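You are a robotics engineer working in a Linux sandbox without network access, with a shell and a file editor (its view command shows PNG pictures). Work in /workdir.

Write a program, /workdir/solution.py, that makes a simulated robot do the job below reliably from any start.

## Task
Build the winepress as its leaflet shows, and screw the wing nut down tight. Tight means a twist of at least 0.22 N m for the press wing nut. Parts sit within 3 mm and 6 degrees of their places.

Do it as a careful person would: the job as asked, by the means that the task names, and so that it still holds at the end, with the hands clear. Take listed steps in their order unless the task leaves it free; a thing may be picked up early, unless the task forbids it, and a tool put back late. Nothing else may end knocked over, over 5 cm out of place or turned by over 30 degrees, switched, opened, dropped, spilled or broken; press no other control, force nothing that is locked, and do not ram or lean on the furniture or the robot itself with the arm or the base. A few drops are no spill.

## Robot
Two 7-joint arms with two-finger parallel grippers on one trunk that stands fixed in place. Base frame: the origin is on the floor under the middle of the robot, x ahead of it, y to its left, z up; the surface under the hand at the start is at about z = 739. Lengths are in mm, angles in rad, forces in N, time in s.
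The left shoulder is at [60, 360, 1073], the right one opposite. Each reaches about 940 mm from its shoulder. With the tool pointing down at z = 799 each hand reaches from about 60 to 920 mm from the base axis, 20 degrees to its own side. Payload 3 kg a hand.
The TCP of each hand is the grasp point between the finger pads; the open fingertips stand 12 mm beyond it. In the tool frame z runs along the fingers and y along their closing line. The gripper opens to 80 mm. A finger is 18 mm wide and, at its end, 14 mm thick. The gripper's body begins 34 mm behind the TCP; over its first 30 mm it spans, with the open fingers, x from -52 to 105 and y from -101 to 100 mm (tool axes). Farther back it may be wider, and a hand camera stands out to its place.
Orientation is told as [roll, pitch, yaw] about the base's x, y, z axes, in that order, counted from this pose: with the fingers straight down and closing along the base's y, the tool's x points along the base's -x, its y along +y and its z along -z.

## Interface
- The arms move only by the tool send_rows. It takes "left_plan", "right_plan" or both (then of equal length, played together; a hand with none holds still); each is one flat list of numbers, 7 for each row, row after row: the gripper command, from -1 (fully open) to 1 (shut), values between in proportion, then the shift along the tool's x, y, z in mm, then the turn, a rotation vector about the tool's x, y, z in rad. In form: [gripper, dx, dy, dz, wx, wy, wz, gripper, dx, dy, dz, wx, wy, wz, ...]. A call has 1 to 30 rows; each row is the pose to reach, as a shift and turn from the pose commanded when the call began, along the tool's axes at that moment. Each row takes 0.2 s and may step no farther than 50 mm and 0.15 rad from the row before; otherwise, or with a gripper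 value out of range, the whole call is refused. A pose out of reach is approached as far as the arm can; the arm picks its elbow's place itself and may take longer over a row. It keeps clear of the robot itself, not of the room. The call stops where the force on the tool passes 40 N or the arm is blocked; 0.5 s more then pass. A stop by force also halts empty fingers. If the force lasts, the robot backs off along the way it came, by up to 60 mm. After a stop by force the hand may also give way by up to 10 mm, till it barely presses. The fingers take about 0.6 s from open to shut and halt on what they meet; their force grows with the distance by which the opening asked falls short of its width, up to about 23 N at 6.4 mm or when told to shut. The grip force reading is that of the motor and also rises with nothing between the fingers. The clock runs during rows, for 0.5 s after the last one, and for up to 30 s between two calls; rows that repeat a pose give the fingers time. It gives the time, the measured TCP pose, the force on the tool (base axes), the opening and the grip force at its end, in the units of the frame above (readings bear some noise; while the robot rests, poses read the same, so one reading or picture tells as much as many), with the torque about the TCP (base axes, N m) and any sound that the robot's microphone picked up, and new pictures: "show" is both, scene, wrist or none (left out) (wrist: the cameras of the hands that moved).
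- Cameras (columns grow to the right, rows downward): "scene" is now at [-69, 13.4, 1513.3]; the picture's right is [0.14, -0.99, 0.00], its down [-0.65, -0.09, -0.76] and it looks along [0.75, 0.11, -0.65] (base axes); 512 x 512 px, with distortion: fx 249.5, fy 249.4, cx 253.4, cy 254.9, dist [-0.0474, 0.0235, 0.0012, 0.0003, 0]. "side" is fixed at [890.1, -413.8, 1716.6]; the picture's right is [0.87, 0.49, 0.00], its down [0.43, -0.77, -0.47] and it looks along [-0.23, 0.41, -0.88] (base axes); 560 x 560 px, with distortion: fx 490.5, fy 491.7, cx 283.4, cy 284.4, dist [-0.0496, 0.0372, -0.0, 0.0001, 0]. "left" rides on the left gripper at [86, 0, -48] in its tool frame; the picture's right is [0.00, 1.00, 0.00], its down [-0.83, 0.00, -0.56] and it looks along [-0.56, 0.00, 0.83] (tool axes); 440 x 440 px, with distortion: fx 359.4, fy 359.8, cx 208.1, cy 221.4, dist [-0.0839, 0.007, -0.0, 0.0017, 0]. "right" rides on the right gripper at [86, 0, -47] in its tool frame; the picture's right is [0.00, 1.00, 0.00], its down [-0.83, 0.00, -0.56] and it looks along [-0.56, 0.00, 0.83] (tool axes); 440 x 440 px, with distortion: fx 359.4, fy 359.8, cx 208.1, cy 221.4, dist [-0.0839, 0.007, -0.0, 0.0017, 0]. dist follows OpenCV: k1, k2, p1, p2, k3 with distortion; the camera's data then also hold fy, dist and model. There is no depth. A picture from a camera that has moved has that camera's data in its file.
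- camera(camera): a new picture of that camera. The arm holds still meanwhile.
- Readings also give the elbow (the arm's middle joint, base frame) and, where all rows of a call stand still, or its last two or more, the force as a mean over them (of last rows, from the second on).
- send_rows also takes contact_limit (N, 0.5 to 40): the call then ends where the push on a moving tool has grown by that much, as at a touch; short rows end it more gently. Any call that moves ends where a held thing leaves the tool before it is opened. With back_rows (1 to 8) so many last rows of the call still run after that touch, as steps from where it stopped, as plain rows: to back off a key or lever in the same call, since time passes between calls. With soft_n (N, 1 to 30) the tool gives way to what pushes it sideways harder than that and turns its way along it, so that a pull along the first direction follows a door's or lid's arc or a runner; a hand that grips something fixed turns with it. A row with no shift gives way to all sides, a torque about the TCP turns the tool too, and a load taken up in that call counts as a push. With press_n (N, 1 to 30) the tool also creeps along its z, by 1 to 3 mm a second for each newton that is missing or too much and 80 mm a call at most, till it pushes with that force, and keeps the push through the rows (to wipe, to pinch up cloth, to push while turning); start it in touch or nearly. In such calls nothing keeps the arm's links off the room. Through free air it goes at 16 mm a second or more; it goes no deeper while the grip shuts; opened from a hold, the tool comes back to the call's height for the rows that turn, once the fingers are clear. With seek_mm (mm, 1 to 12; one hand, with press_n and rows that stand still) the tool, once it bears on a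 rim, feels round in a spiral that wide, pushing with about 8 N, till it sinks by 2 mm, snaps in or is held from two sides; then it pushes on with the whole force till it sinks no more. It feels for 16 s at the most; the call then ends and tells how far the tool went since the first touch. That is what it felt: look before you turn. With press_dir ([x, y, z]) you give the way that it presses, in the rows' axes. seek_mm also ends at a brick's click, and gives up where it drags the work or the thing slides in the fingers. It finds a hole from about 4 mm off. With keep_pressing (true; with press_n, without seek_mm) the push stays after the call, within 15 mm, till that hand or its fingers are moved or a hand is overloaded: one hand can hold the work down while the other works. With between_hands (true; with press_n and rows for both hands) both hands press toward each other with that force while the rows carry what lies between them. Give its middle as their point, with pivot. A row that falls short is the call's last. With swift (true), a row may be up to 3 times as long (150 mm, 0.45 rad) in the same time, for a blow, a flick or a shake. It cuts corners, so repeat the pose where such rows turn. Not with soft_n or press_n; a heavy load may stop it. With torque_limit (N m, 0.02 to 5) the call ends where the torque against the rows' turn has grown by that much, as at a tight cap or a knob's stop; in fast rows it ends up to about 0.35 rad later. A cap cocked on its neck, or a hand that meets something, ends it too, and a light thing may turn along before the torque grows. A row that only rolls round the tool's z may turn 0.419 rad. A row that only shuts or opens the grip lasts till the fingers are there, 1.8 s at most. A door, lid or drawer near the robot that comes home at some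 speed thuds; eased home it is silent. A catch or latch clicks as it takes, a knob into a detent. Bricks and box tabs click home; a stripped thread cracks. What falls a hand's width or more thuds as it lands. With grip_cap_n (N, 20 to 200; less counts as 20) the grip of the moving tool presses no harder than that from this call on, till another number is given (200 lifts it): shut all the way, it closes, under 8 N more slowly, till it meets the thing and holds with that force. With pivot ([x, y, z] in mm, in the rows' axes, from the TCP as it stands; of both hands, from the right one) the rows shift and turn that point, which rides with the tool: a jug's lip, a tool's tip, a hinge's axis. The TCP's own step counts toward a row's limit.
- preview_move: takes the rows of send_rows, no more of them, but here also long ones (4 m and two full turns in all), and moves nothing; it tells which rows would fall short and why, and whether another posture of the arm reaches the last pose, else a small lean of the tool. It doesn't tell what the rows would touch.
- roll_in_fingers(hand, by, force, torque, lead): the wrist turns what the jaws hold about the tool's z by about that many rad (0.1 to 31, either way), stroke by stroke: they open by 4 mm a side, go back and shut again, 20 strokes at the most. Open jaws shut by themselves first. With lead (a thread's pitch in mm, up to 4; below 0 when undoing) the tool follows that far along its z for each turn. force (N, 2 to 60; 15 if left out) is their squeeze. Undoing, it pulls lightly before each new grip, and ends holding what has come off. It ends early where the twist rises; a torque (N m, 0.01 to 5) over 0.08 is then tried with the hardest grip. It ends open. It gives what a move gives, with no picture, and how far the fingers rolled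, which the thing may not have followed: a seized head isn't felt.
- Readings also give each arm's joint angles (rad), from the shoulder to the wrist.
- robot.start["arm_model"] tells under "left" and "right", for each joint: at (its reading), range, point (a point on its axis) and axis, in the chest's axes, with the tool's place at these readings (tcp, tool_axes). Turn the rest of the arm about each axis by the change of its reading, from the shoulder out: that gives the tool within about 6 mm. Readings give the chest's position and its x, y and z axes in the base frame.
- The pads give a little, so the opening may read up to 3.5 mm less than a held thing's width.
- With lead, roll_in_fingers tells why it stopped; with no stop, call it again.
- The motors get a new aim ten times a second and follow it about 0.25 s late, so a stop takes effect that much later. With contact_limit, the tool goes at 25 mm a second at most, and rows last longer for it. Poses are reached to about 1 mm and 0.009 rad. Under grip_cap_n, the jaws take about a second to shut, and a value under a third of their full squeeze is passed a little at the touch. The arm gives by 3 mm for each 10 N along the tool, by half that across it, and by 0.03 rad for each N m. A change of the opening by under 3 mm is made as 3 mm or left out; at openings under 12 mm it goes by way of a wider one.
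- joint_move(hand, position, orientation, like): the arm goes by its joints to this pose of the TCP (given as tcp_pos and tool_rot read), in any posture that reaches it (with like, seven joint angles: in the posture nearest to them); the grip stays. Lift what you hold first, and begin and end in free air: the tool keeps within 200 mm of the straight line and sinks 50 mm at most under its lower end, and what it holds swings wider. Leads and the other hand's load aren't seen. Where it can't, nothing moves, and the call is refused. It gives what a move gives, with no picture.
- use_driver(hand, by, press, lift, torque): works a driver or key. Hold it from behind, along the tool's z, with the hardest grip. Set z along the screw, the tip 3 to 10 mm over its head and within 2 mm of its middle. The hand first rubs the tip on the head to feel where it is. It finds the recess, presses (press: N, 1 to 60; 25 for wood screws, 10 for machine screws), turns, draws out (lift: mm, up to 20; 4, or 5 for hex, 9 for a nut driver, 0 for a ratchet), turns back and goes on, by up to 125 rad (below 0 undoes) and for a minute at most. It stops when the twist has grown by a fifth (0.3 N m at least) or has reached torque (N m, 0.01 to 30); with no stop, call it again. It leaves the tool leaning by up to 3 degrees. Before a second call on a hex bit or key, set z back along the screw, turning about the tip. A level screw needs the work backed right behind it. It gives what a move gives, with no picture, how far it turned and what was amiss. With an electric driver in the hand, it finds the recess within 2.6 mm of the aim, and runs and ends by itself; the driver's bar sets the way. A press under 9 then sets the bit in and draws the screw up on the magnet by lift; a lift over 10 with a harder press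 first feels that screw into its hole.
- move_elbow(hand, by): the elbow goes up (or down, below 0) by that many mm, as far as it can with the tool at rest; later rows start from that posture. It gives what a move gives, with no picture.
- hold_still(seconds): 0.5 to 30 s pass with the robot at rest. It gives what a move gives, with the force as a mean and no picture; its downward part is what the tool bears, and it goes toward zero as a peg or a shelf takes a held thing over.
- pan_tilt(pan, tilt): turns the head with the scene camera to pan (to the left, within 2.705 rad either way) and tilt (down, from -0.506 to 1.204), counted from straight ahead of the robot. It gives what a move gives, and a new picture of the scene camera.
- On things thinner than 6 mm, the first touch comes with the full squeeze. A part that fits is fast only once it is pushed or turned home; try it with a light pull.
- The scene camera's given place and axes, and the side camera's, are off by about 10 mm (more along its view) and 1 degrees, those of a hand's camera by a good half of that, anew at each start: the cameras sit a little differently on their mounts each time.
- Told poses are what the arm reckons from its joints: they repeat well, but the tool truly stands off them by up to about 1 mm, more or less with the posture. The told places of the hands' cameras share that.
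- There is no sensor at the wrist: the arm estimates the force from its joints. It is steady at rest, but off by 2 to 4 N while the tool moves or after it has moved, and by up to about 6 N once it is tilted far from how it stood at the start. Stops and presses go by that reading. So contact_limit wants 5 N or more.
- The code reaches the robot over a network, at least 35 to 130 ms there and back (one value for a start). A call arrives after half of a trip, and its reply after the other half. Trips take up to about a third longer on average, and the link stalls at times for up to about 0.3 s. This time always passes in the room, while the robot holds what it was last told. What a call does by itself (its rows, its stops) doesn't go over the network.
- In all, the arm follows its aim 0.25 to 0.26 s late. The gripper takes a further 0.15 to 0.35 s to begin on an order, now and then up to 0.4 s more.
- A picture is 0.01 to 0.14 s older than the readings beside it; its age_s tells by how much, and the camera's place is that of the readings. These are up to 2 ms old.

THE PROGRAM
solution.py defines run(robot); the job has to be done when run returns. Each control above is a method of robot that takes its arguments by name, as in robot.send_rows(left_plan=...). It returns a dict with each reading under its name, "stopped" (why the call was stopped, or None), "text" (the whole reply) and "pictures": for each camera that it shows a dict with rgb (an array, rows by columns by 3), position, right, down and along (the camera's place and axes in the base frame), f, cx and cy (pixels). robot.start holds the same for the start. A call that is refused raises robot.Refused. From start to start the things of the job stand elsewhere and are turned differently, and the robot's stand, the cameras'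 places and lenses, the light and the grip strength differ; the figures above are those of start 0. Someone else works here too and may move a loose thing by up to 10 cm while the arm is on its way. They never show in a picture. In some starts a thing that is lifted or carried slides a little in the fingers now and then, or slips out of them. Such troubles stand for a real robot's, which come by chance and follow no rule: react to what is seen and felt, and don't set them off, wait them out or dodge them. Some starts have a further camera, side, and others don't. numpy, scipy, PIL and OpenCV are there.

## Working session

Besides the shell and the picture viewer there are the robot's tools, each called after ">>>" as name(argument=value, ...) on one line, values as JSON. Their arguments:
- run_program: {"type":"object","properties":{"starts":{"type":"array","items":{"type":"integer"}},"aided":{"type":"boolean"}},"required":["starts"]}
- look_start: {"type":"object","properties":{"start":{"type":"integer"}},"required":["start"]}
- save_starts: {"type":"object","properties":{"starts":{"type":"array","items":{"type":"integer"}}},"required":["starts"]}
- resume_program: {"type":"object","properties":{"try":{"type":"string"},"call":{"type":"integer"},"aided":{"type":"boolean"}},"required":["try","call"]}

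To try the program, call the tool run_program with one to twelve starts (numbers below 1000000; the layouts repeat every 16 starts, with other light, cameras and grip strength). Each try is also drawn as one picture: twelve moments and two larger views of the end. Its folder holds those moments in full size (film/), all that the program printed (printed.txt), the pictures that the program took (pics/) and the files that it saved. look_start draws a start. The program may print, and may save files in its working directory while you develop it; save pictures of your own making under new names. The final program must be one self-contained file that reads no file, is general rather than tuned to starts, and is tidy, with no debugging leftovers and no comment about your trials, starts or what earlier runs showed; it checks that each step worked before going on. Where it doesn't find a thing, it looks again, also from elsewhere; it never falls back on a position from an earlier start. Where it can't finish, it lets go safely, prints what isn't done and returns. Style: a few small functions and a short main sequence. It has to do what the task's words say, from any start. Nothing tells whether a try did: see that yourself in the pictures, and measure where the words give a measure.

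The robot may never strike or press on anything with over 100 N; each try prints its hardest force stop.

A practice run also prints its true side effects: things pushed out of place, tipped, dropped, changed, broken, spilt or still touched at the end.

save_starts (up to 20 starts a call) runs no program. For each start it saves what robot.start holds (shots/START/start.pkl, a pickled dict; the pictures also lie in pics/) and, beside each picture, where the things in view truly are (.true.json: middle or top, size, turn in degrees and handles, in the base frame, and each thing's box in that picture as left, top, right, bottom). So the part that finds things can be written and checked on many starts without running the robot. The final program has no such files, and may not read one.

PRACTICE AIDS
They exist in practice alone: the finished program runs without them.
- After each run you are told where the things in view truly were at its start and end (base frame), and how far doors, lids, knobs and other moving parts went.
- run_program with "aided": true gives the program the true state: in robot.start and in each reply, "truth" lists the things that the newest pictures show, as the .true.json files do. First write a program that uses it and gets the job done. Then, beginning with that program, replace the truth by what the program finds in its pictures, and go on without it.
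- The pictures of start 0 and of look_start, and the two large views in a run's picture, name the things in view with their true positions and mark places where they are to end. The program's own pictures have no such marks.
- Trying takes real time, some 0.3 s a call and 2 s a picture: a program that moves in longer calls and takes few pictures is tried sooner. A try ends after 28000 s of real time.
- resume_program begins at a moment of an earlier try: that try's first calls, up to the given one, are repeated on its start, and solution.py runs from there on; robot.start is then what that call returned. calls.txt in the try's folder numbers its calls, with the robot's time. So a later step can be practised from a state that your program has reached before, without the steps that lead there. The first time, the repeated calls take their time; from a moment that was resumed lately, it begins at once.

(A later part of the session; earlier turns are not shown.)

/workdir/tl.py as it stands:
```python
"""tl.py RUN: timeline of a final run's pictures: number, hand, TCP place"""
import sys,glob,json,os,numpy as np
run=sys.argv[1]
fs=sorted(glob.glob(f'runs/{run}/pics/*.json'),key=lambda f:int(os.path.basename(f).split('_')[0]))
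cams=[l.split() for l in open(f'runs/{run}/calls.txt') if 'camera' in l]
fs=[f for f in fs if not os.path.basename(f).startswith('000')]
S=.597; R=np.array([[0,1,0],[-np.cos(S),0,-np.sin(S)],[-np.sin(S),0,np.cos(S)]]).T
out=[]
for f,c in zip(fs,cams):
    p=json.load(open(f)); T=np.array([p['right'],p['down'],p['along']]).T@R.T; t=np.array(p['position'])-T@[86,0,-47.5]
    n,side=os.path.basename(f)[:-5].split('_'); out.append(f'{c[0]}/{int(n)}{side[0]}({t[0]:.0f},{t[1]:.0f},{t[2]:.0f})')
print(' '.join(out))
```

>>> run_program(starts=[210,211,212,213,214,215,216,217,218,219])

```text
start 210: the program ran to its end; ended at 1658 s after 1126 calls; force stops 0; side effects: none; picture: runs/053_start210/film.png
truly, at the start (base frame, mm): press stave middle [576.0, 301.0, 798.0], turned 3.0 degrees; press stave middle [626.0, 304.0, 798.0], turned 3.0 degrees; press stave middle [676.0, 306.0, 798.0], turned 3.0 degrees; press stave middle [726.0, 309.0, 798.0], turned 3.0 degrees; press stave middle [776.0, 311.0, 798.0], turned 3.0 degrees; press stave middle [665.0, -55.0, 798.0], turned -3.0 degrees; press stave middle [715.0, -58.0, 798.0], turned -3.0 degrees; press stave middle [765.0, -60.0, 798.0], turned -3.0 degrees; press stave middle [815.0, -63.0, 798.0], turned -3.0 degrees; press stave middle [864.0, -65.0, 798.0], turned -3.0 degrees; press hoop middle [641.0, 454.0, 747.0], turned -5.0 degrees; half moon board middle [573.0, -188.0, 756.0], turned -108.0 degrees; half moon board middle [701.0, -248.0, 756.0], turned -87.0 degrees; notched press block middle [830.0, -167.0, 754.0], turned -22.0 degrees; notched press block middle [791.0, -231.0, 754.0], turned -5.0 degrees; notched press block middle [799.0, -286.0, 754.0], turned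 -4.0 degrees
truly, at the end (base frame, mm): press stave middle [699.0, 34.0, 844.0], turned 72.0 degrees; press stave middle [776.0, 60.0, 844.0], turned -36.0 degrees; press stave middle [789.0, 100.0, 844.0], turned 0.0 degrees; press stave middle [651.0, 100.0, 844.0], turned 0.0 degrees; press stave middle [665.0, 141.0, 844.0], turned -36.0 degrees; press stave middle [776.0, 140.0, 844.0], turned 36.0 degrees; press stave middle [741.0, 166.0, 844.0], turned 72.0 degrees; press stave middle [699.0, 166.0, 844.0], turned -71.0 degrees; press stave middle [741.0, 35.0, 844.0], turned -72.0 degrees; press stave middle [664.0, 60.0, 844.0], turned 36.0 degrees; press hoop middle [721.0, 100.0, 869.0], turned -91.0 degrees; half moon board middle [690.0, 100.0, 812.0], turned 90.0 degrees; half moon board middle [750.0, 100.0, 812.0], turned -90.0 degrees; notched press block middle [746.0, 100.0, 864.0], turned -90.0 degrees; notched press block middle [694.0, 100.0, 864.0], turned 90.0 degrees; notched press block middle [721.0, 126.0, 839.0], turned 0.0 degrees
The winepress is built and its wing nut is tight.

start 211: the program ran to its end; ended at 2180 s after 1412 calls; force stops 0; side effects: none; picture: runs/053_start211/film.png
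truly, at the start (base frame, mm): press stave middle [655.0, 284.0, 798.0], turned 1.0 degrees; press stave middle [705.0, 285.0, 798.0], turned 1.0 degrees; press stave middle [755.0, 286.0, 798.0], turned 1.0 degrees; press stave middle [805.0, 287.0, 798.0], turned 1.0 degrees; press stave middle [855.0, 288.0, 798.0], turned 1.0 degrees; press stave middle [608.0, -103.0, 798.0], turned 1.0 degrees; press stave middle [658.0, -102.0, 798.0], turned 1.0 degrees; press stave middle [708.0, -101.0, 798.0], turned 1.0 degrees; press stave middle [758.0, -101.0, 798.0], turned 1.0 degrees; press stave middle [808.0, -100.0, 798.0], turned 1.0 degrees; press hoop middle [660.0, 479.0, 747.0], turned -6.0 degrees; half moon board middle [571.0, -254.0, 756.0], turned -77.0 degrees; half moon board middle [674.0, -238.0, 756.0], turned -92.0 degrees; notched press block middle [825.0, -166.0, 754.0], turned 7.0 degrees; notched press block middle [804.0, -225.0, 754.0], turned -7.0 degrees; notched press block middle [783.0, -274.0, 754.0], turned -12.0 degrees
truly, at the end (base frame, mm): press stave middle [776.0, 59.0, 844.0], turned -36.0 degrees; press stave middle [789.0, 100.0, 844.0], turned 0.0 degrees; press stave middle [665.0, 139.0, 844.0], turned -36.0 degrees; press stave middle [742.0, 165.0, 844.0], turned 72.0 degrees; press stave middle [699.0, 165.0, 844.0], turned -72.0 degrees; press stave middle [665.0, 59.0, 844.0], turned 36.0 degrees; press stave middle [652.0, 99.0, 844.0], turned 0.0 degrees; press stave middle [776.0, 140.0, 844.0], turned 36.0 degrees; press stave middle [699.0, 34.0, 844.0], turned 72.0 degrees; press stave middle [741.0, 33.0, 844.0], turned -72.0 degrees; press hoop middle [720.0, 99.0, 869.0], turned -90.0 degrees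; half moon board middle [691.0, 99.0, 812.0], turned 90.0 degrees; half moon board middle [750.0, 98.0, 812.0], turned -90.0 degrees; notched press block middle [746.0, 97.0, 864.0], turned -91.0 degrees; notched press block middle [694.0, 98.0, 864.0], turned -91.0 degrees; notched press block middle [720.0, 124.0, 839.0], turned -1.0 degrees
The winepress is built and its wing nut is tight.

start 212: the program ran to its end; ended at 1749 s after 1184 calls; force stops 0; side effects: none; picture: runs/053_start212/film.png
truly, at the start (base frame, mm): press stave middle [563.0, 287.0, 798.0], turned 1.0 degrees; press stave middle [613.0, 288.0, 798.0], turned 1.0 degrees; press stave middle [663.0, 289.0, 798.0], turned 1.0 degrees; press stave middle [713.0, 290.0, 798.0], turned 1.0 degrees; press stave middle [762.0, 291.0, 798.0], turned 1.0 degrees; press stave middle [580.0, -77.0, 798.0], turned -6.0 degrees; press stave middle [630.0, -81.0, 798.0], turned -6.0 degrees; press stave middle [680.0, -86.0, 798.0], turned -6.0 degrees; press stave middle [729.0, -91.0, 798.0], turned -6.0 degrees; press stave middle [779.0, -96.0, 798.0], turned -6.0 degrees; press hoop middle [699.0, 491.0, 747.0], turned -10.0 degrees; half moon board middle [602.0, -229.0, 756.0], turned -77.0 degrees; half moon board middle [691.0, -243.0, 756.0], turned -85.0 degrees; notched press block middle [821.0, -165.0, 754.0], turned -10.0 degrees; notched press block middle [828.0, -220.0, 754.0], turned 1.0 degrees; notched press block middle [827.0, -282.0, 754.0], turned 5.0 degrees
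truly, at the end (base frame, mm): press stave middle [741.0, 35.0, 844.0], turned -72.0 degrees; press stave middle [776.0, 59.0, 844.0], turned -36.0 degrees; press stave middle [789.0, 100.0, 844.0], turned 0.0 degrees; press stave middle [776.0, 141.0, 844.0], turned 36.0 degrees; press stave middle [741.0, 165.0, 844.0], turned 72.0 degrees; press stave middle [664.0, 60.0, 844.0], turned 35.0 degrees; press stave middle [651.0, 100.0, 844.0], turned 0.0 degrees; press stave middle [664.0, 141.0, 844.0], turned -36.0 degrees; press stave middle [699.0, 166.0, 844.0], turned -72.0 degrees; press stave middle [699.0, 34.0, 844.0], turned 72.0 degrees; press hoop middle [721.0, 101.0, 869.0], turned -90.0 degrees; half moon board middle [690.0, 101.0, 812.0], turned 90.0 degrees; half moon board middle [749.0, 100.0, 812.0], turned -90.0 degrees; notched press block middle [746.0, 99.0, 864.0], turned 89.0 degrees; notched press block middle [720.0, 74.0, 839.0], turned -1.0 degrees; notched press block middle [720.0, 126.0, 839.0], turned -1.0 degrees
The winepress is built and its wing nut is tight.

start 213: the program ran to its end; ended at 1853 s after 1171 calls; force stops 0; side effects: none; picture: runs/053_start213/film.png
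truly, at the start (base frame, mm): press stave middle [626.0, 307.0, 798.0], turned -9.0 degrees; press stave middle [675.0, 299.0, 798.0], turned -9.0 degrees; press stave middle [725.0, 291.0, 798.0], turned -9.0 degrees; press stave middle [774.0, 283.0, 798.0], turned -9.0 degrees; press stave middle [824.0, 275.0, 798.0], turned -9.0 degrees; press stave middle [662.0, -57.0, 798.0], turned -5.0 degrees; press stave middle [712.0, -61.0, 798.0], turned -5.0 degrees; press stave middle [762.0, -65.0, 798.0], turned -5.0 degrees; press stave middle [811.0, -69.0, 798.0], turned -5.0 degrees; press stave middle [861.0, -73.0, 798.0], turned -5.0 degrees; press hoop middle [719.0, 440.0, 747.0], turned 0.0 degrees; half moon board middle [575.0, -142.0, 756.0], turned -81.0 degrees; half moon board middle [673.0, -205.0, 756.0], turned -90.0 degrees; notched press block middle [798.0, -155.0, 754.0], turned -5.0 degrees; notched press block middle [783.0, -198.0, 754.0], turned -3.0 degrees; notched press block middle [844.0, -245.0, 754.0], turned 10.0 degrees
truly, at the end (base frame, mm): press stave middle [776.0, 60.0, 844.0], turned -36.0 degrees; press stave middle [664.0, 60.0, 844.0], turned 36.0 degrees; press stave middle [776.0, 140.0, 844.0], turned 36.0 degrees; press stave middle [664.0, 140.0, 844.0], turned -36.0 degrees; press stave middle [699.0, 165.0, 844.0], turned -72.0 degrees; press stave middle [789.0, 100.0, 844.0], turned 0.0 degrees; press stave middle [651.0, 100.0, 844.0], turned 0.0 degrees; press stave middle [741.0, 166.0, 844.0], turned 72.0 degrees; press stave middle [699.0, 35.0, 844.0], turned -108.0 degrees; press stave middle [741.0, 34.0, 844.0], turned 109.0 degrees; press hoop middle [720.0, 100.0, 869.0], turned 89.0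 degrees; half moon board middle [691.0, 100.0, 812.0], turned 90.0 degrees; half moon board middle [750.0, 100.0, 812.0], turned -90.0 degrees; notched press block middle [746.0, 100.0, 864.0], turned 90.0 degrees; notched press block middle [694.0, 99.0, 864.0], turned -90.0 degrees; notched press block middle [720.0, 73.0, 839.0], turned -1.0 degrees
The winepress is built and its wing nut is tight.

start 214: the program ran to its end; ended at 525 s after 308 calls; force stops 0; side effects: none; picture: runs/053_start214/film.png
truly, at the start (base frame, mm): press stave middle [597.0, 287.0, 798.0], turned -6.0 degrees; press stave middle [646.0, 282.0, 798.0], turned -6.0 degrees; press stave middle [696.0, 277.0, 798.0], turned -6.0 degrees; press stave middle [746.0, 272.0, 798.0], turned -6.0 degrees; press stave middle [796.0, 267.0, 798.0], turned -6.0 degrees; press stave middle [661.0, -51.0, 798.0], turned -5.0 degrees; press stave middle [711.0, -56.0, 798.0], turned -5.0 degrees; press stave middle [760.0, -60.0, 798.0], turned -5.0 degrees; press stave middle [810.0, -64.0, 798.0], turned -5.0 degrees; press stave middle [860.0, -69.0, 798.0], turned -5.0 degrees; press hoop middle [734.0, 451.0, 747.0], turned 1.0 degrees; half moon board middle [592.0, -228.0, 756.0], turned -84.0 degrees; half moon board middle [669.0, -214.0, 756.0], turned -88.0 degrees; notched press block middle [828.0, -159.0, 754.0], turned -31.0 degrees; notched press block middle [777.0, -235.0, 754.0], turned 1.0 degrees; notched press block middle [779.0, -282.0, 754.0], turned -2.0 degrees
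truly, at the end (base frame, mm): press stave middle [597.0, 287.0, 798.0], turned -6.0 degrees; press stave middle [646.0, 282.0, 798.0], turned -6.0 degrees; press stave middle [696.0, 277.0, 798.0], turned -6.0 degrees; press stave middle [746.0, 272.0, 798.0], turned -6.0 degrees; press stave middle [796.0, 267.0, 798.0], turned -6.0 degrees; press stave middle [661.0, -51.0, 798.0], turned -5.0 degrees; press stave middle [711.0, -56.0, 798.0], turned -5.0 degrees; press stave middle [760.0, -60.0, 798.0], turned -5.0 degrees; press stave middle [810.0, -64.0, 798.0], turned -5.0 degrees; press stave middle [860.0, -69.0, 798.0], turned -5.0 degrees; press hoop middle [734.0, 451.0, 747.0], turned 1.0 degrees; half moon board middle [690.0, 100.0, 812.0], turned 90.0 degrees; half moon board middle [750.0, 100.0, 812.0], turned -90.0 degrees; notched press block middle [828.0, -159.0, 754.0], turned -31.0 degrees; notched press block middle [777.0, -235.0, 754.0], turned 1.0 degrees; notched press block middle [779.0, -282.0, 754.0], turned -2.0 degrees
The winepress is not finished: there is no place to set the block down.

start 215: the program ran to its end; ended at 1691 s after 1120 calls; force stops 0; side effects: none; picture: runs/053_start215/film.png
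truly, at the start (base frame, mm): press stave middle [669.0, 298.0, 798.0], turned 3.0 degrees; press stave middle [718.0, 301.0, 798.0], turned 3.0 degrees; press stave middle [768.0, 304.0, 798.0], turned 3.0 degrees; press stave middle [818.0, 307.0, 798.0], turned 3.0 degrees; press stave middle [868.0, 310.0, 798.0], turned 3.0 degrees; press stave middle [658.0, -77.0, 798.0], turned 8.0 degrees; press stave middle [707.0, -70.0, 798.0], turned 8.0 degrees; press stave middle [757.0, -63.0, 798.0], turned 8.0 degrees; press stave middle [806.0, -56.0, 798.0], turned 8.0 degrees; press stave middle [856.0, -49.0, 798.0], turned 8.0 degrees; press hoop middle [662.0, 488.0, 747.0], turned -11.0 degrees; half moon board middle [571.0, -177.0, 756.0], turned -99.0 degrees; half moon board middle [680.0, -214.0, 756.0], turned -94.0 degrees; notched press block middle [821.0, -156.0, 754.0], turned -12.0 degrees; notched press block middle [833.0, -220.0, 754.0], turned 21.0 degrees; notched press block middle [781.0, -274.0, 754.0], turned 1.0 degrees
truly, at the end (base frame, mm): press stave middle [776.0, 59.0, 844.0], turned -36.0 degrees; press stave middle [664.0, 59.0, 844.0], turned 36.0 degrees; press stave middle [776.0, 140.0, 844.0], turned 36.0 degrees; press stave middle [699.0, 166.0, 844.0], turned -72.0 degrees; press stave middle [664.0, 141.0, 844.0], turned -36.0 degrees; press stave middle [789.0, 100.0, 844.0], turned 0.0 degrees; press stave middle [651.0, 100.0, 844.0], turned 0.0 degrees; press stave middle [741.0, 165.0, 844.0], turned 72.0 degrees; press stave middle [699.0, 35.0, 844.0], turned -108.0 degrees; press stave middle [741.0, 34.0, 844.0], turned 108.0 degrees; press hoop middle [719.0, 101.0, 869.0], turned -90.0 degrees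; half moon board middle [691.0, 100.0, 812.0], turned 90.0 degrees; half moon board middle [749.0, 100.0, 812.0], turned -90.0 degrees; notched press block middle [747.0, 100.0, 864.0], turned -90.0 degrees; notched press block middle [721.0, 127.0, 839.0], turned 0.0 degrees; notched press block middle [720.0, 75.0, 839.0], turned 0.0 degrees
The winepress is built and its wing nut is tight.

start 216: the program ran to its end; ended at 1873 s after 1278 calls; force stops 0; side effects: none; picture: runs/053_start216/film.png
truly, at the start (base frame, mm): press stave middle [598.0, 303.0, 798.0], turned -10.0 degrees; press stave middle [647.0, 295.0, 798.0], turned -10.0 degrees; press stave middle [697.0, 286.0, 798.0], turned -10.0 degrees; press stave middle [746.0, 278.0, 798.0], turned -10.0 degrees; press stave middle [795.0, 269.0, 798.0], turned -10.0 degrees; press stave middle [653.0, -106.0, 798.0], turned 15.0 degrees; press stave middle [701.0, -93.0, 798.0], turned 15.0 degrees; press stave middle [749.0, -80.0, 798.0], turned 15.0 degrees; press stave middle [798.0, -67.0, 798.0], turned 15.0 degrees; press stave middle [846.0, -54.0, 798.0], turned 15.0 degrees; press hoop middle [672.0, 461.0, 747.0], turned 14.0 degrees; half moon board middle [567.0, -137.0, 756.0], turned -96.0 degrees; half moon board middle [685.0, -215.0, 756.0], turned -90.0 degrees; notched press block middle [839.0, -183.0, 754.0], turned -3.0 degrees; notched press block middle [802.0, -232.0, 754.0], turned 3.0 degrees; notched press block middle [817.0, -274.0, 754.0], turned -6.0 degrees
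truly, at the end (base frame, mm): press stave middle [775.0, 60.0, 844.0], turned -36.0 degrees; press stave middle [789.0, 100.0, 844.0], turned 0.0 degrees; press stave middle [651.0, 100.0, 844.0], turned 0.0 degrees; press stave middle [664.0, 141.0, 844.0], turned -36.0 degrees; press stave middle [699.0, 166.0, 844.0], turned -72.0 degrees; press stave middle [776.0, 140.0, 844.0], turned 36.0 degrees; press stave middle [741.0, 166.0, 844.0], turned 72.0 degrees; press stave middle [664.0, 60.0, 844.0], turned 37.0 degrees; press stave middle [699.0, 35.0, 844.0], turned 72.0 degrees; press stave middle [741.0, 35.0, 844.0], turned 108.0 degrees; press hoop middle [720.0, 100.0, 869.0], turned 90.0 degrees; half moon board middle [691.0, 100.0, 812.0], turned 90.0 degrees; half moon board middle [750.0, 100.0, 812.0], turned -90.0 degrees; notched press block middle [746.0, 100.0, 864.0], turned 90.0 degrees; notched press block middle [694.0, 99.0, 864.0], turned 89.0 degrees; notched press block middle [720.0, 127.0, 839.0], turned 0.0 degrees
The winepress is built and its wing nut is tight.

start 217: the program ran to its end; ended at 1547 s after 1049 calls; force stops 0; side effects: none; picture: runs/053_start217/film.png
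truly, at the start (base frame, mm): press stave middle [599.0, 305.0, 798.0], turned -13.0 degrees; press stave middle [648.0, 294.0, 798.0], turned -13.0 degrees; press stave middle [697.0, 283.0, 798.0], turned -13.0 degrees; press stave middle [746.0, 272.0, 798.0], turned -13.0 degrees; press stave middle [795.0, 261.0, 798.0], turned -13.0 degrees; press stave middle [628.0, -81.0, 798.0], turned -5.0 degrees; press stave middle [678.0, -85.0, 798.0], turned -5.0 degrees; press stave middle [728.0, -90.0, 798.0], turned -5.0 degrees; press stave middle [778.0, -94.0, 798.0], turned -5.0 degrees; press stave middle [828.0, -98.0, 798.0], turned -5.0 degrees; press hoop middle [645.0, 471.0, 747.0], turned 9.0 degrees; half moon board middle [583.0, -228.0, 756.0], turned -97.0 degrees; half moon board middle [682.0, -258.0, 756.0], turned -107.0 degrees; notched press block middle [746.0, -168.0, 754.0], turned 5.0 degrees; notched press block middle [838.0, -226.0, 754.0], turned -7.0 degrees; notched press block middle [804.0, -278.0, 754.0], turned 5.0 degrees
truly, at the end (base frame, mm): press stave middle [776.0, 59.0, 844.0], turned -36.0 degrees; press stave middle [664.0, 59.0, 844.0], turned 36.0 degrees; press stave middle [651.0, 100.0, 844.0], turned 0.0 degrees; press stave middle [664.0, 141.0, 844.0], turned -36.0 degrees; press stave middle [699.0, 166.0, 844.0], turned -72.0 degrees; press stave middle [789.0, 100.0, 844.0], turned 0.0 degrees; press stave middle [776.0, 141.0, 844.0], turned 36.0 degrees; press stave middle [742.0, 166.0, 844.0], turned 72.0 degrees; press stave middle [698.0, 35.0, 844.0], turned 72.0 degrees; press stave middle [741.0, 34.0, 844.0], turned -72.0 degrees; press hoop middle [720.0, 101.0, 869.0], turned 89.0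 degrees; half moon board middle [690.0, 100.0, 812.0], turned 90.0 degrees; half moon board middle [751.0, 100.0, 812.0], turned -90.0 degrees; notched press block middle [746.0, 99.0, 864.0], turned 89.0 degrees; notched press block middle [720.0, 126.0, 839.0], turned -1.0 degrees; notched press block middle [694.0, 101.0, 864.0], turned 89.0 degrees
The winepress is built and its wing nut is tight.

start 218: the program ran to its end; ended at 2012 s after 1310 calls; force stops 0; side effects: none; picture: runs/053_start218/film.png
truly, at the start (base frame, mm): press stave middle [665.0, 296.0, 798.0], turned -10.0 degrees; press stave middle [715.0, 287.0, 798.0], turned -10.0 degrees; press stave middle [764.0, 278.0, 798.0], turned -10.0 degrees; press stave middle [813.0, 270.0, 798.0], turned -10.0 degrees; press stave middle [862.0, 261.0, 798.0], turned -10.0 degrees; press stave middle [623.0, -103.0, 798.0], turned 1.0 degrees; press stave middle [673.0, -102.0, 798.0], turned 1.0 degrees; press stave middle [723.0, -101.0, 798.0], turned 1.0 degrees; press stave middle [773.0, -100.0, 798.0], turned 1.0 degrees; press stave middle [823.0, -99.0, 798.0], turned 1.0 degrees; press hoop middle [687.0, 455.0, 747.0], turned 1.0 degrees; half moon board middle [598.0, -233.0, 756.0], turned -84.0 degrees; half moon board middle [691.0, -216.0, 756.0], turned -84.0 degrees; notched press block middle [816.0, -178.0, 754.0], turned -5.0 degrees; notched press block middle [790.0, -222.0, 754.0], turned 0.0 degrees; notched press block middle [830.0, -288.0, 754.0], turned 0.0 degrees
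truly, at the end (base frame, mm): press stave middle [776.0, 59.0, 844.0], turned -36.0 degrees; press stave middle [789.0, 99.0, 844.0], turned 0.0 degrees; press stave middle [776.0, 140.0, 844.0], turned 36.0 degrees; press stave middle [699.0, 165.0, 844.0], turned -72.0 degrees; press stave middle [664.0, 140.0, 844.0], turned -36.0 degrees; press stave middle [664.0, 59.0, 844.0], turned 36.0 degrees; press stave middle [651.0, 100.0, 844.0], turned 0.0 degrees; press stave middle [741.0, 166.0, 844.0], turned 72.0 degrees; press stave middle [699.0, 34.0, 844.0], turned 72.0 degrees; press stave middle [742.0, 34.0, 844.0], turned -72.0 degrees; press hoop middle [721.0, 101.0, 869.0], turned 90.0 degrees; half moon board middle [690.0, 100.0, 812.0], turned 90.0 degrees; half moon board middle [750.0, 99.0, 812.0], turned -90.0 degrees; notched press block middle [747.0, 101.0, 864.0], turned -90.0 degrees; notched press block middle [695.0, 100.0, 864.0], turned 90.0 degrees; notched press block middle [721.0, 125.0, 839.0], turned 0.0 degrees
The winepress is built and its wing nut is tight.

start 219: the program ran to its end; ended at 2168 s after 1439 calls; force stops 0; side effects: none; picture: runs/053_start219/film.png
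truly, at the start (base frame, mm): press stave middle [610.0, 266.0, 798.0], turned -1.0 degrees; press stave middle [660.0, 265.0, 798.0], turned -1.0 degrees; press stave middle [710.0, 264.0, 798.0], turned -1.0 degrees; press stave middle [759.0, 263.0, 798.0], turned -1.0 degrees; press stave middle [809.0, 262.0, 798.0], turned -1.0 degrees; press stave middle [662.0, -59.0, 798.0], turned -9.0 degrees; press stave middle [711.0, -66.0, 798.0], turned -9.0 degrees; press stave middle [761.0, -74.0, 798.0], turned -9.0 degrees; press stave middle [810.0, -82.0, 798.0], turned -9.0 degrees; press stave middle [860.0, -89.0, 798.0], turned -9.0 degrees; press hoop middle [669.0, 474.0, 747.0], turned 9.0 degrees; half moon board middle [587.0, -242.0, 756.0], turned -82.0 degrees; half moon board middle [702.0, -227.0, 756.0], turned -86.0 degrees; notched press block middle [857.0, -177.0, 754.0], turned -7.0 degrees; notched press block middle [842.0, -236.0, 754.0], turned 4.0 degrees; notched press block middle [793.0, -285.0, 754.0], turned 0.0 degrees
truly, at the end (base frame, mm): press stave middle [776.0, 59.0, 844.0], turned -36.0 degrees; press stave middle [789.0, 100.0, 844.0], turned 0.0 degrees; press stave middle [776.0, 140.0, 844.0], turned 36.0 degrees; press stave middle [742.0, 165.0, 844.0], turned 72.0 degrees; press stave middle [700.0, 165.0, 844.0], turned -72.0 degrees; press stave middle [652.0, 100.0, 844.0], turned 0.0 degrees; press stave middle [665.0, 140.0, 844.0], turned -36.0 degrees; press stave middle [665.0, 60.0, 844.0], turned 36.0 degrees; press stave middle [699.0, 35.0, 844.0], turned -108.0 degrees; press stave middle [742.0, 34.0, 844.0], turned 108.0 degrees; press hoop middle [719.0, 100.0, 869.0], turned 90.0 degrees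; half moon board middle [691.0, 100.0, 812.0], turned 90.0 degrees; half moon board middle [750.0, 99.0, 812.0], turned -90.0 degrees; notched press block middle [746.0, 99.0, 864.0], turned 88.0 degrees; notched press block middle [721.0, 125.0, 839.0], turned -1.0 degrees; notched press block middle [720.0, 73.0, 839.0], turned -1.0 degrees
The winepress is built and its wing nut is tight.
```

```bash
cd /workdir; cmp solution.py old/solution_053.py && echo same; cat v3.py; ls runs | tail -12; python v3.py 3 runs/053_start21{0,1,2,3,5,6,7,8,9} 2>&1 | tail
```

```text
same
"""v3.py k RUN.. -> o.png: the k-th last picture of each run"""
import sys,glob,cv2,numpy as np,os
ims=[]
for run in sys.argv[2:]:
    f=sorted(glob.glob(f'runs/{run}/pics/*.png'),key=lambda f:int(os.path.basename(f).split('_')[0]))[-int(sys.argv[1])]
    im=(255*(cv2.imread(f)[::-1,::-1]/255.)**.7).astype(np.uint8)[:380,20:420].copy(); cv2.putText(im,run[-3:],(5,20),0,.6,(255,255,255),2); ims.append(im)
while len(ims)%3 and len(ims)>3: ims.append(ims[0]*0)
cv2.imwrite('o.png',np.vstack([np.hstack(ims[i:i+3]) for i in range(0,len(ims),3)]))
052_start78
052_start79
053_start210
053_start211
053_start212
053_start213
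053_start214
053_start215
053_start216
053_start217
053_start218
053_start219
Traceback (most recent call last):
  File "/workdir/v3.py", line 5, in <module>
    f=sorted(glob.glob(f'runs/{run}/pics/*.png'),key=lambda f:int(os.path.basename(f).split('_')[0]))[-int(sys.argv[1])]
      ~~~~~~~~~~~~~~~~~~~~~~~~~~~~~~~~~~~~~~~~~~~~~~~~~~~~~~~~~~~~~~~~~~~~~~~~~~~~~~~~~~~~~~~~~~~~~~~^^^^^^^^^^^^^^^^^^^
IndexError: list index out of range
```

```bash
cd /workdir && python v3.py 3 053_start21{0,1,2,3,5,6,7,8,9} 2>&1 | tail; for s in 0 1 2 3 4 5 6 7 8 9; do echo 21$s; tail -2 runs/053_start21$s/printed.txt; done
```

```text
210
The winepress is built and its wing nut is tight.
211
The winepress is built and its wing nut is tight.
212
The winepress is built and its wing nut is tight.
213
The winepress is built and its wing nut is tight.
214
The winepress is not finished: there is no place to set the block down.
215
The winepress is built and its wing nut is tight.
216
The winepress is built and its wing nut is tight.
217
The winepress is built and its wing nut is tight.
218
The winepress is built and its wing nut is tight.
219
The winepress is built and its wing nut is tight.
```

View /workdir/o.png

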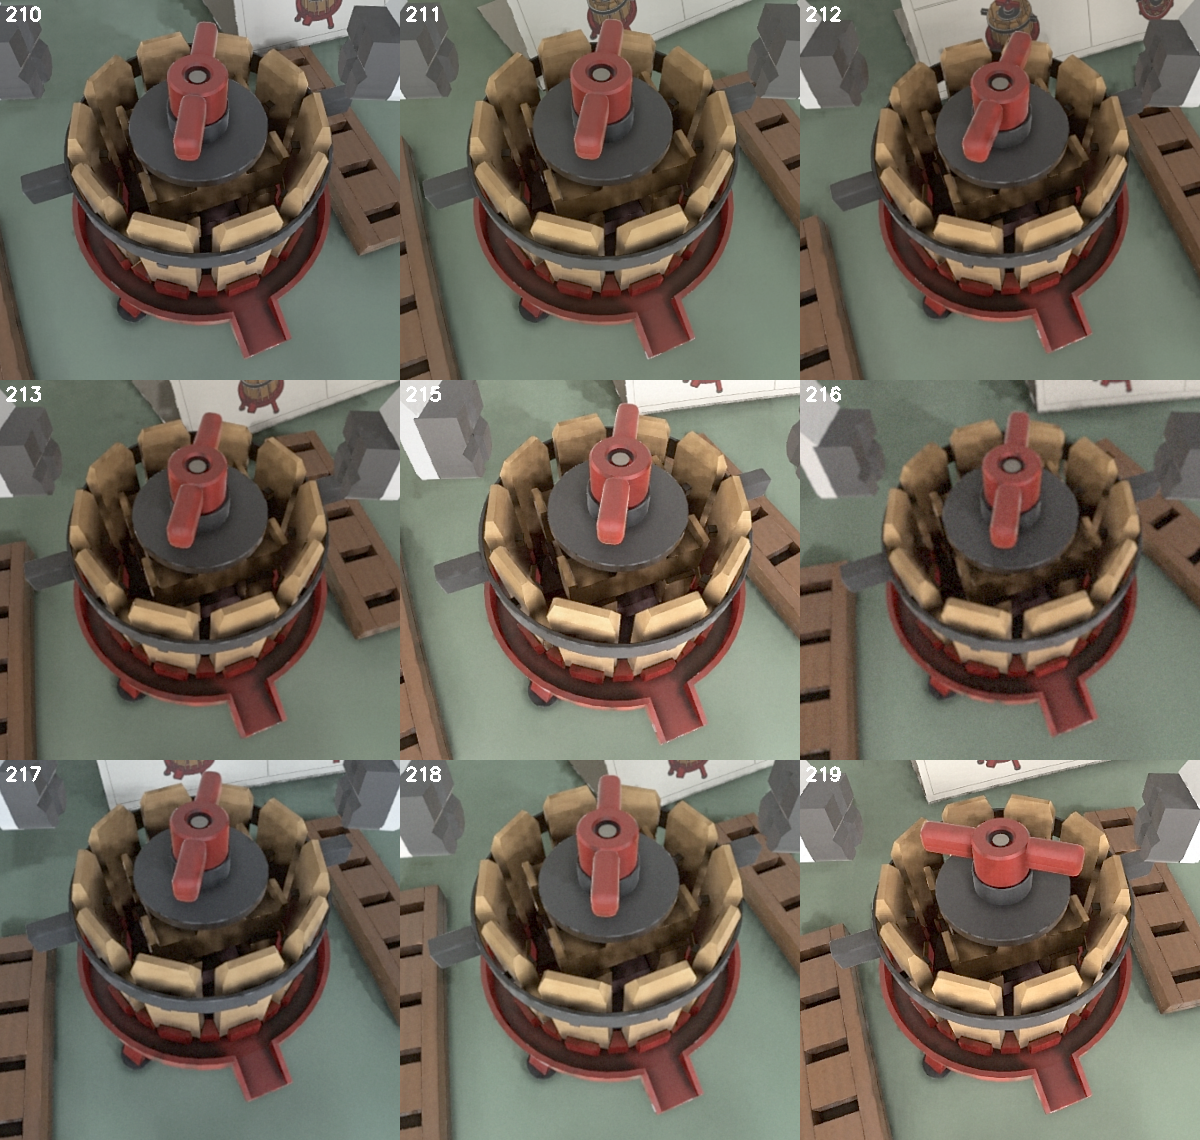

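View /workdir/runs/053_start214/film.png

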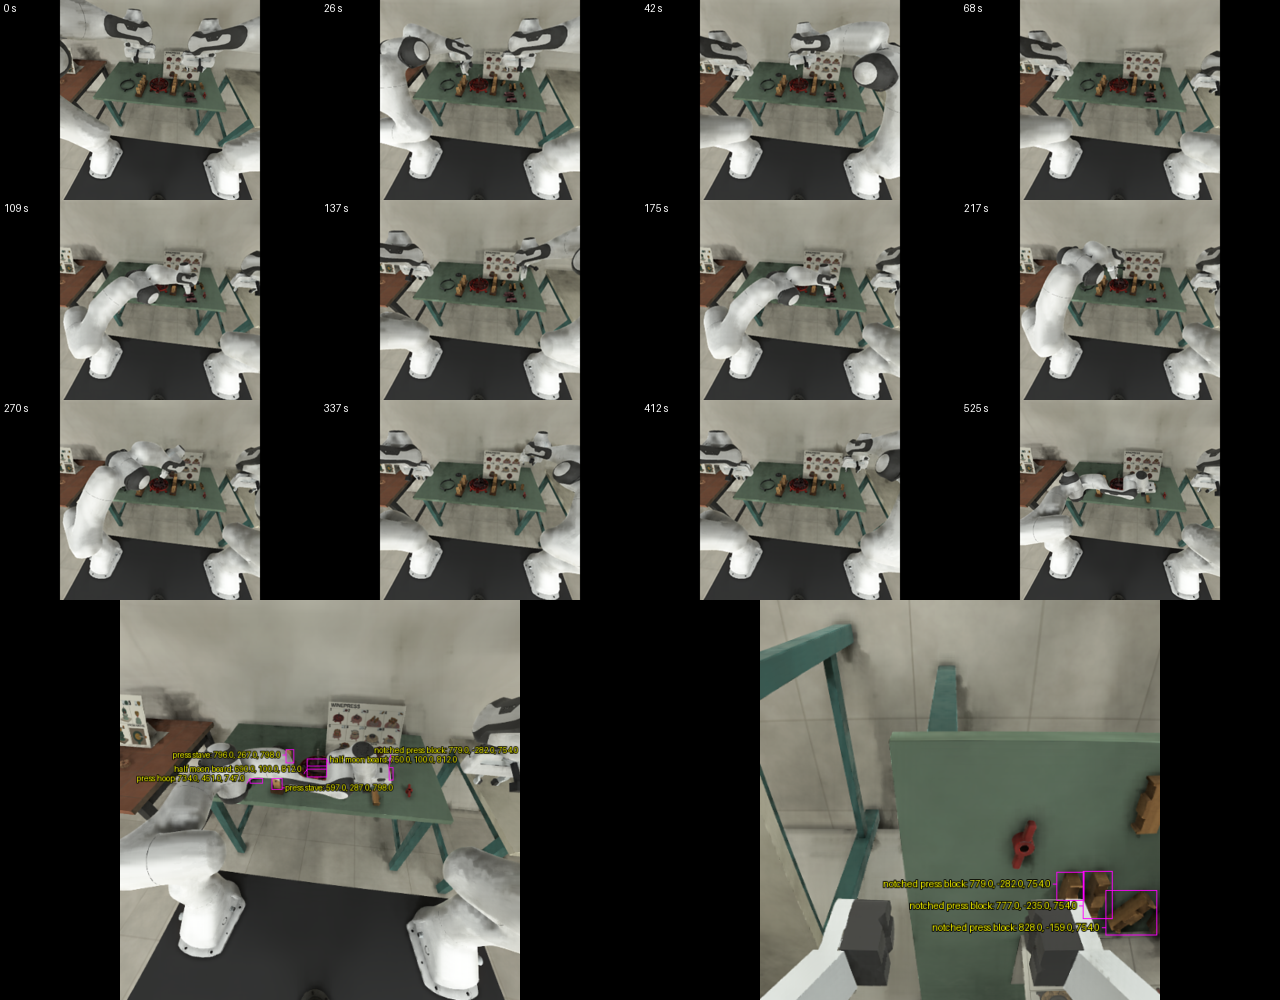

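```bash
cd /workdir && python tl.py 053_start214 | tail -60; tail -110 runs/053_start214/calls.txt | cut -c1-160
```

```text
3/3l(679,430,1117) 6/7l(678,150,1117) 9/10l(611,139,1067) 12/14l(652,127,1047) 15/18l(654,32,950) 18/21l(657,126,976) 21/25l(718,196,950) 24/29l(614,142,939) 28/34r(650,-300,1118) 31/37r(650,-79,1118) 34/41r(613,61,1068) 37/45r(661,67,1048) 40/48r(742,17,952) 43/52r(666,70,978) 46/56r(640,160,951) 49/59r(629,44,941) 56/69l(663,-187,827) 73/90r(636,-166,988) 78/96r(614,-226,988) 83/101r(662,-268,989) 88/107r(724,-199,989) 97/118l(663,-185,828) 115/139l(751,126,882) 118/142l(751,126,856) 121/145l(753,126,857) 132/157l(745,128,882) 138/164l(585,-202,827) 156/184l(684,74,881) 159/187l(684,74,856) 162/191l(685,74,856) 170/199l(693,74,883) 179/210r(782,-366,815) 203/236r(789,-309,989) 208/241r(752,-361,988) 213/246r(789,-415,989) 218/252r(865,-362,989) 224/259r(784,-364,813) 248/284r(778,-315,989) 253/290r(741,-367,989) 258/295r(777,-420,989) 263/300r(855,-368,989) 269/307r(784,-366,813) 288/327l(565,50,1046)
199 316.5 s send_rows
200 318.1 s send_rows
201 319.1 s send_rows
202 320.2 s hold_still
203 320.3 s camera
204 321.3 s send_rows
205 323.9 s send_rows
206 324.9 s send_rows
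207 326.1 s hold_still
208 326.2 s camera
209 327.2 s send_rows
210 329.9 s send_rows
211 330.9 s send_rows
212 332.0 s hold_still
213 332.1 s camera
214 333.1 s send_rows
215 336.8 s send_rows
216 337.8 s send_rows
217 338.9 s hold_still
218 339.0 s camera
219 370.4 s send_rows
220 371.4 s send_rows
221 373.2 s send_rows
222 374.3 s send_rows
223 375.5 s hold_still
224 375.6 s camera
225 377.1 s send_rows
226 378.1 s send_rows
227 379.1 s send_rows
228 380.1 s send_rows
229 381.1 s send_rows
230 383.3 s send_rows
231 384.3 s send_rows
232 385.3 s send_rows
233 386.3 s send_rows
234 387.4 s send_rows
235 388.4 s send_rows
236 389.8 s send_rows
237 391.2 s send_rows
238 392.6 s send_rows
239 393.8 s send_rows
240 395.2 s send_rows
241 396.4 s send_rows
242 398.0 s send_rows
243 399.1 s send_rows
244 405.7 s send_rows
245 406.5 s send_rows
246 407.5 s send_rows
247 408.6 s hold_still
248 408.9 s camera
249 409.9 s send_rows
250 412.5 s send_rows
251 413.5 s send_rows
252 414.6 s hold_still
253 414.7 s camera
254 415.8 s send_rows
255 418.4 s send_rows
256 419.4 s send_rows
257 420.6 s hold_still
258 420.7 s camera
259 421.7 s send_rows
260 425.3 s send_rows
261 426.3 s send_rows
262 427.6 s hold_still
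263 427.7 s camera
264 459.1 s send_rows
265 460.2 s send_rows
266 462.0 s send_rows
267 463.0 s send_rows
268 464.1 s hold_still
269 464.2 s camera
270 465.7 s send_rows
271 466.7 s send_rows
272 467.7 s send_rows
273 468.7 s send_rows
274 470.9 s send_rows
275 471.9 s send_rows
276 473.0 s send_rows
277 474.0 s send_rows
278 475.0 s send_rows
279 476.0 s send_rows
280 477.4 s send_rows
281 478.8 s send_rows
282 480.0 s send_rows
283 485.0 s send_rows
284 486.0 s send_rows
285 487.2 s send_rows
286 493.8 s send_rows
287 494.9 s hold_still
288 495.1 s camera
289 496.5 s send_rows
290 497.5 s send_rows
291 499.7 s send_rows
292 501.3 s send_rows
293 502.6 s send_rows
294 504.2 s send_rows
295 508.2 s send_rows
296 510.0 s send_rows
297 512.4 s send_rows
298 513.5 s send_rows
299 514.3 s send_rows
300 515.3 s send_rows
301 516.2 s send_rows
302 518.0 s send_rows
303 518.9 s send_rows
304 519.9 s send_rows
305 520.7 s send_rows
306 521.7 s send_rows
307 522.5 s send_rows
308 525.2 s send_rows
```

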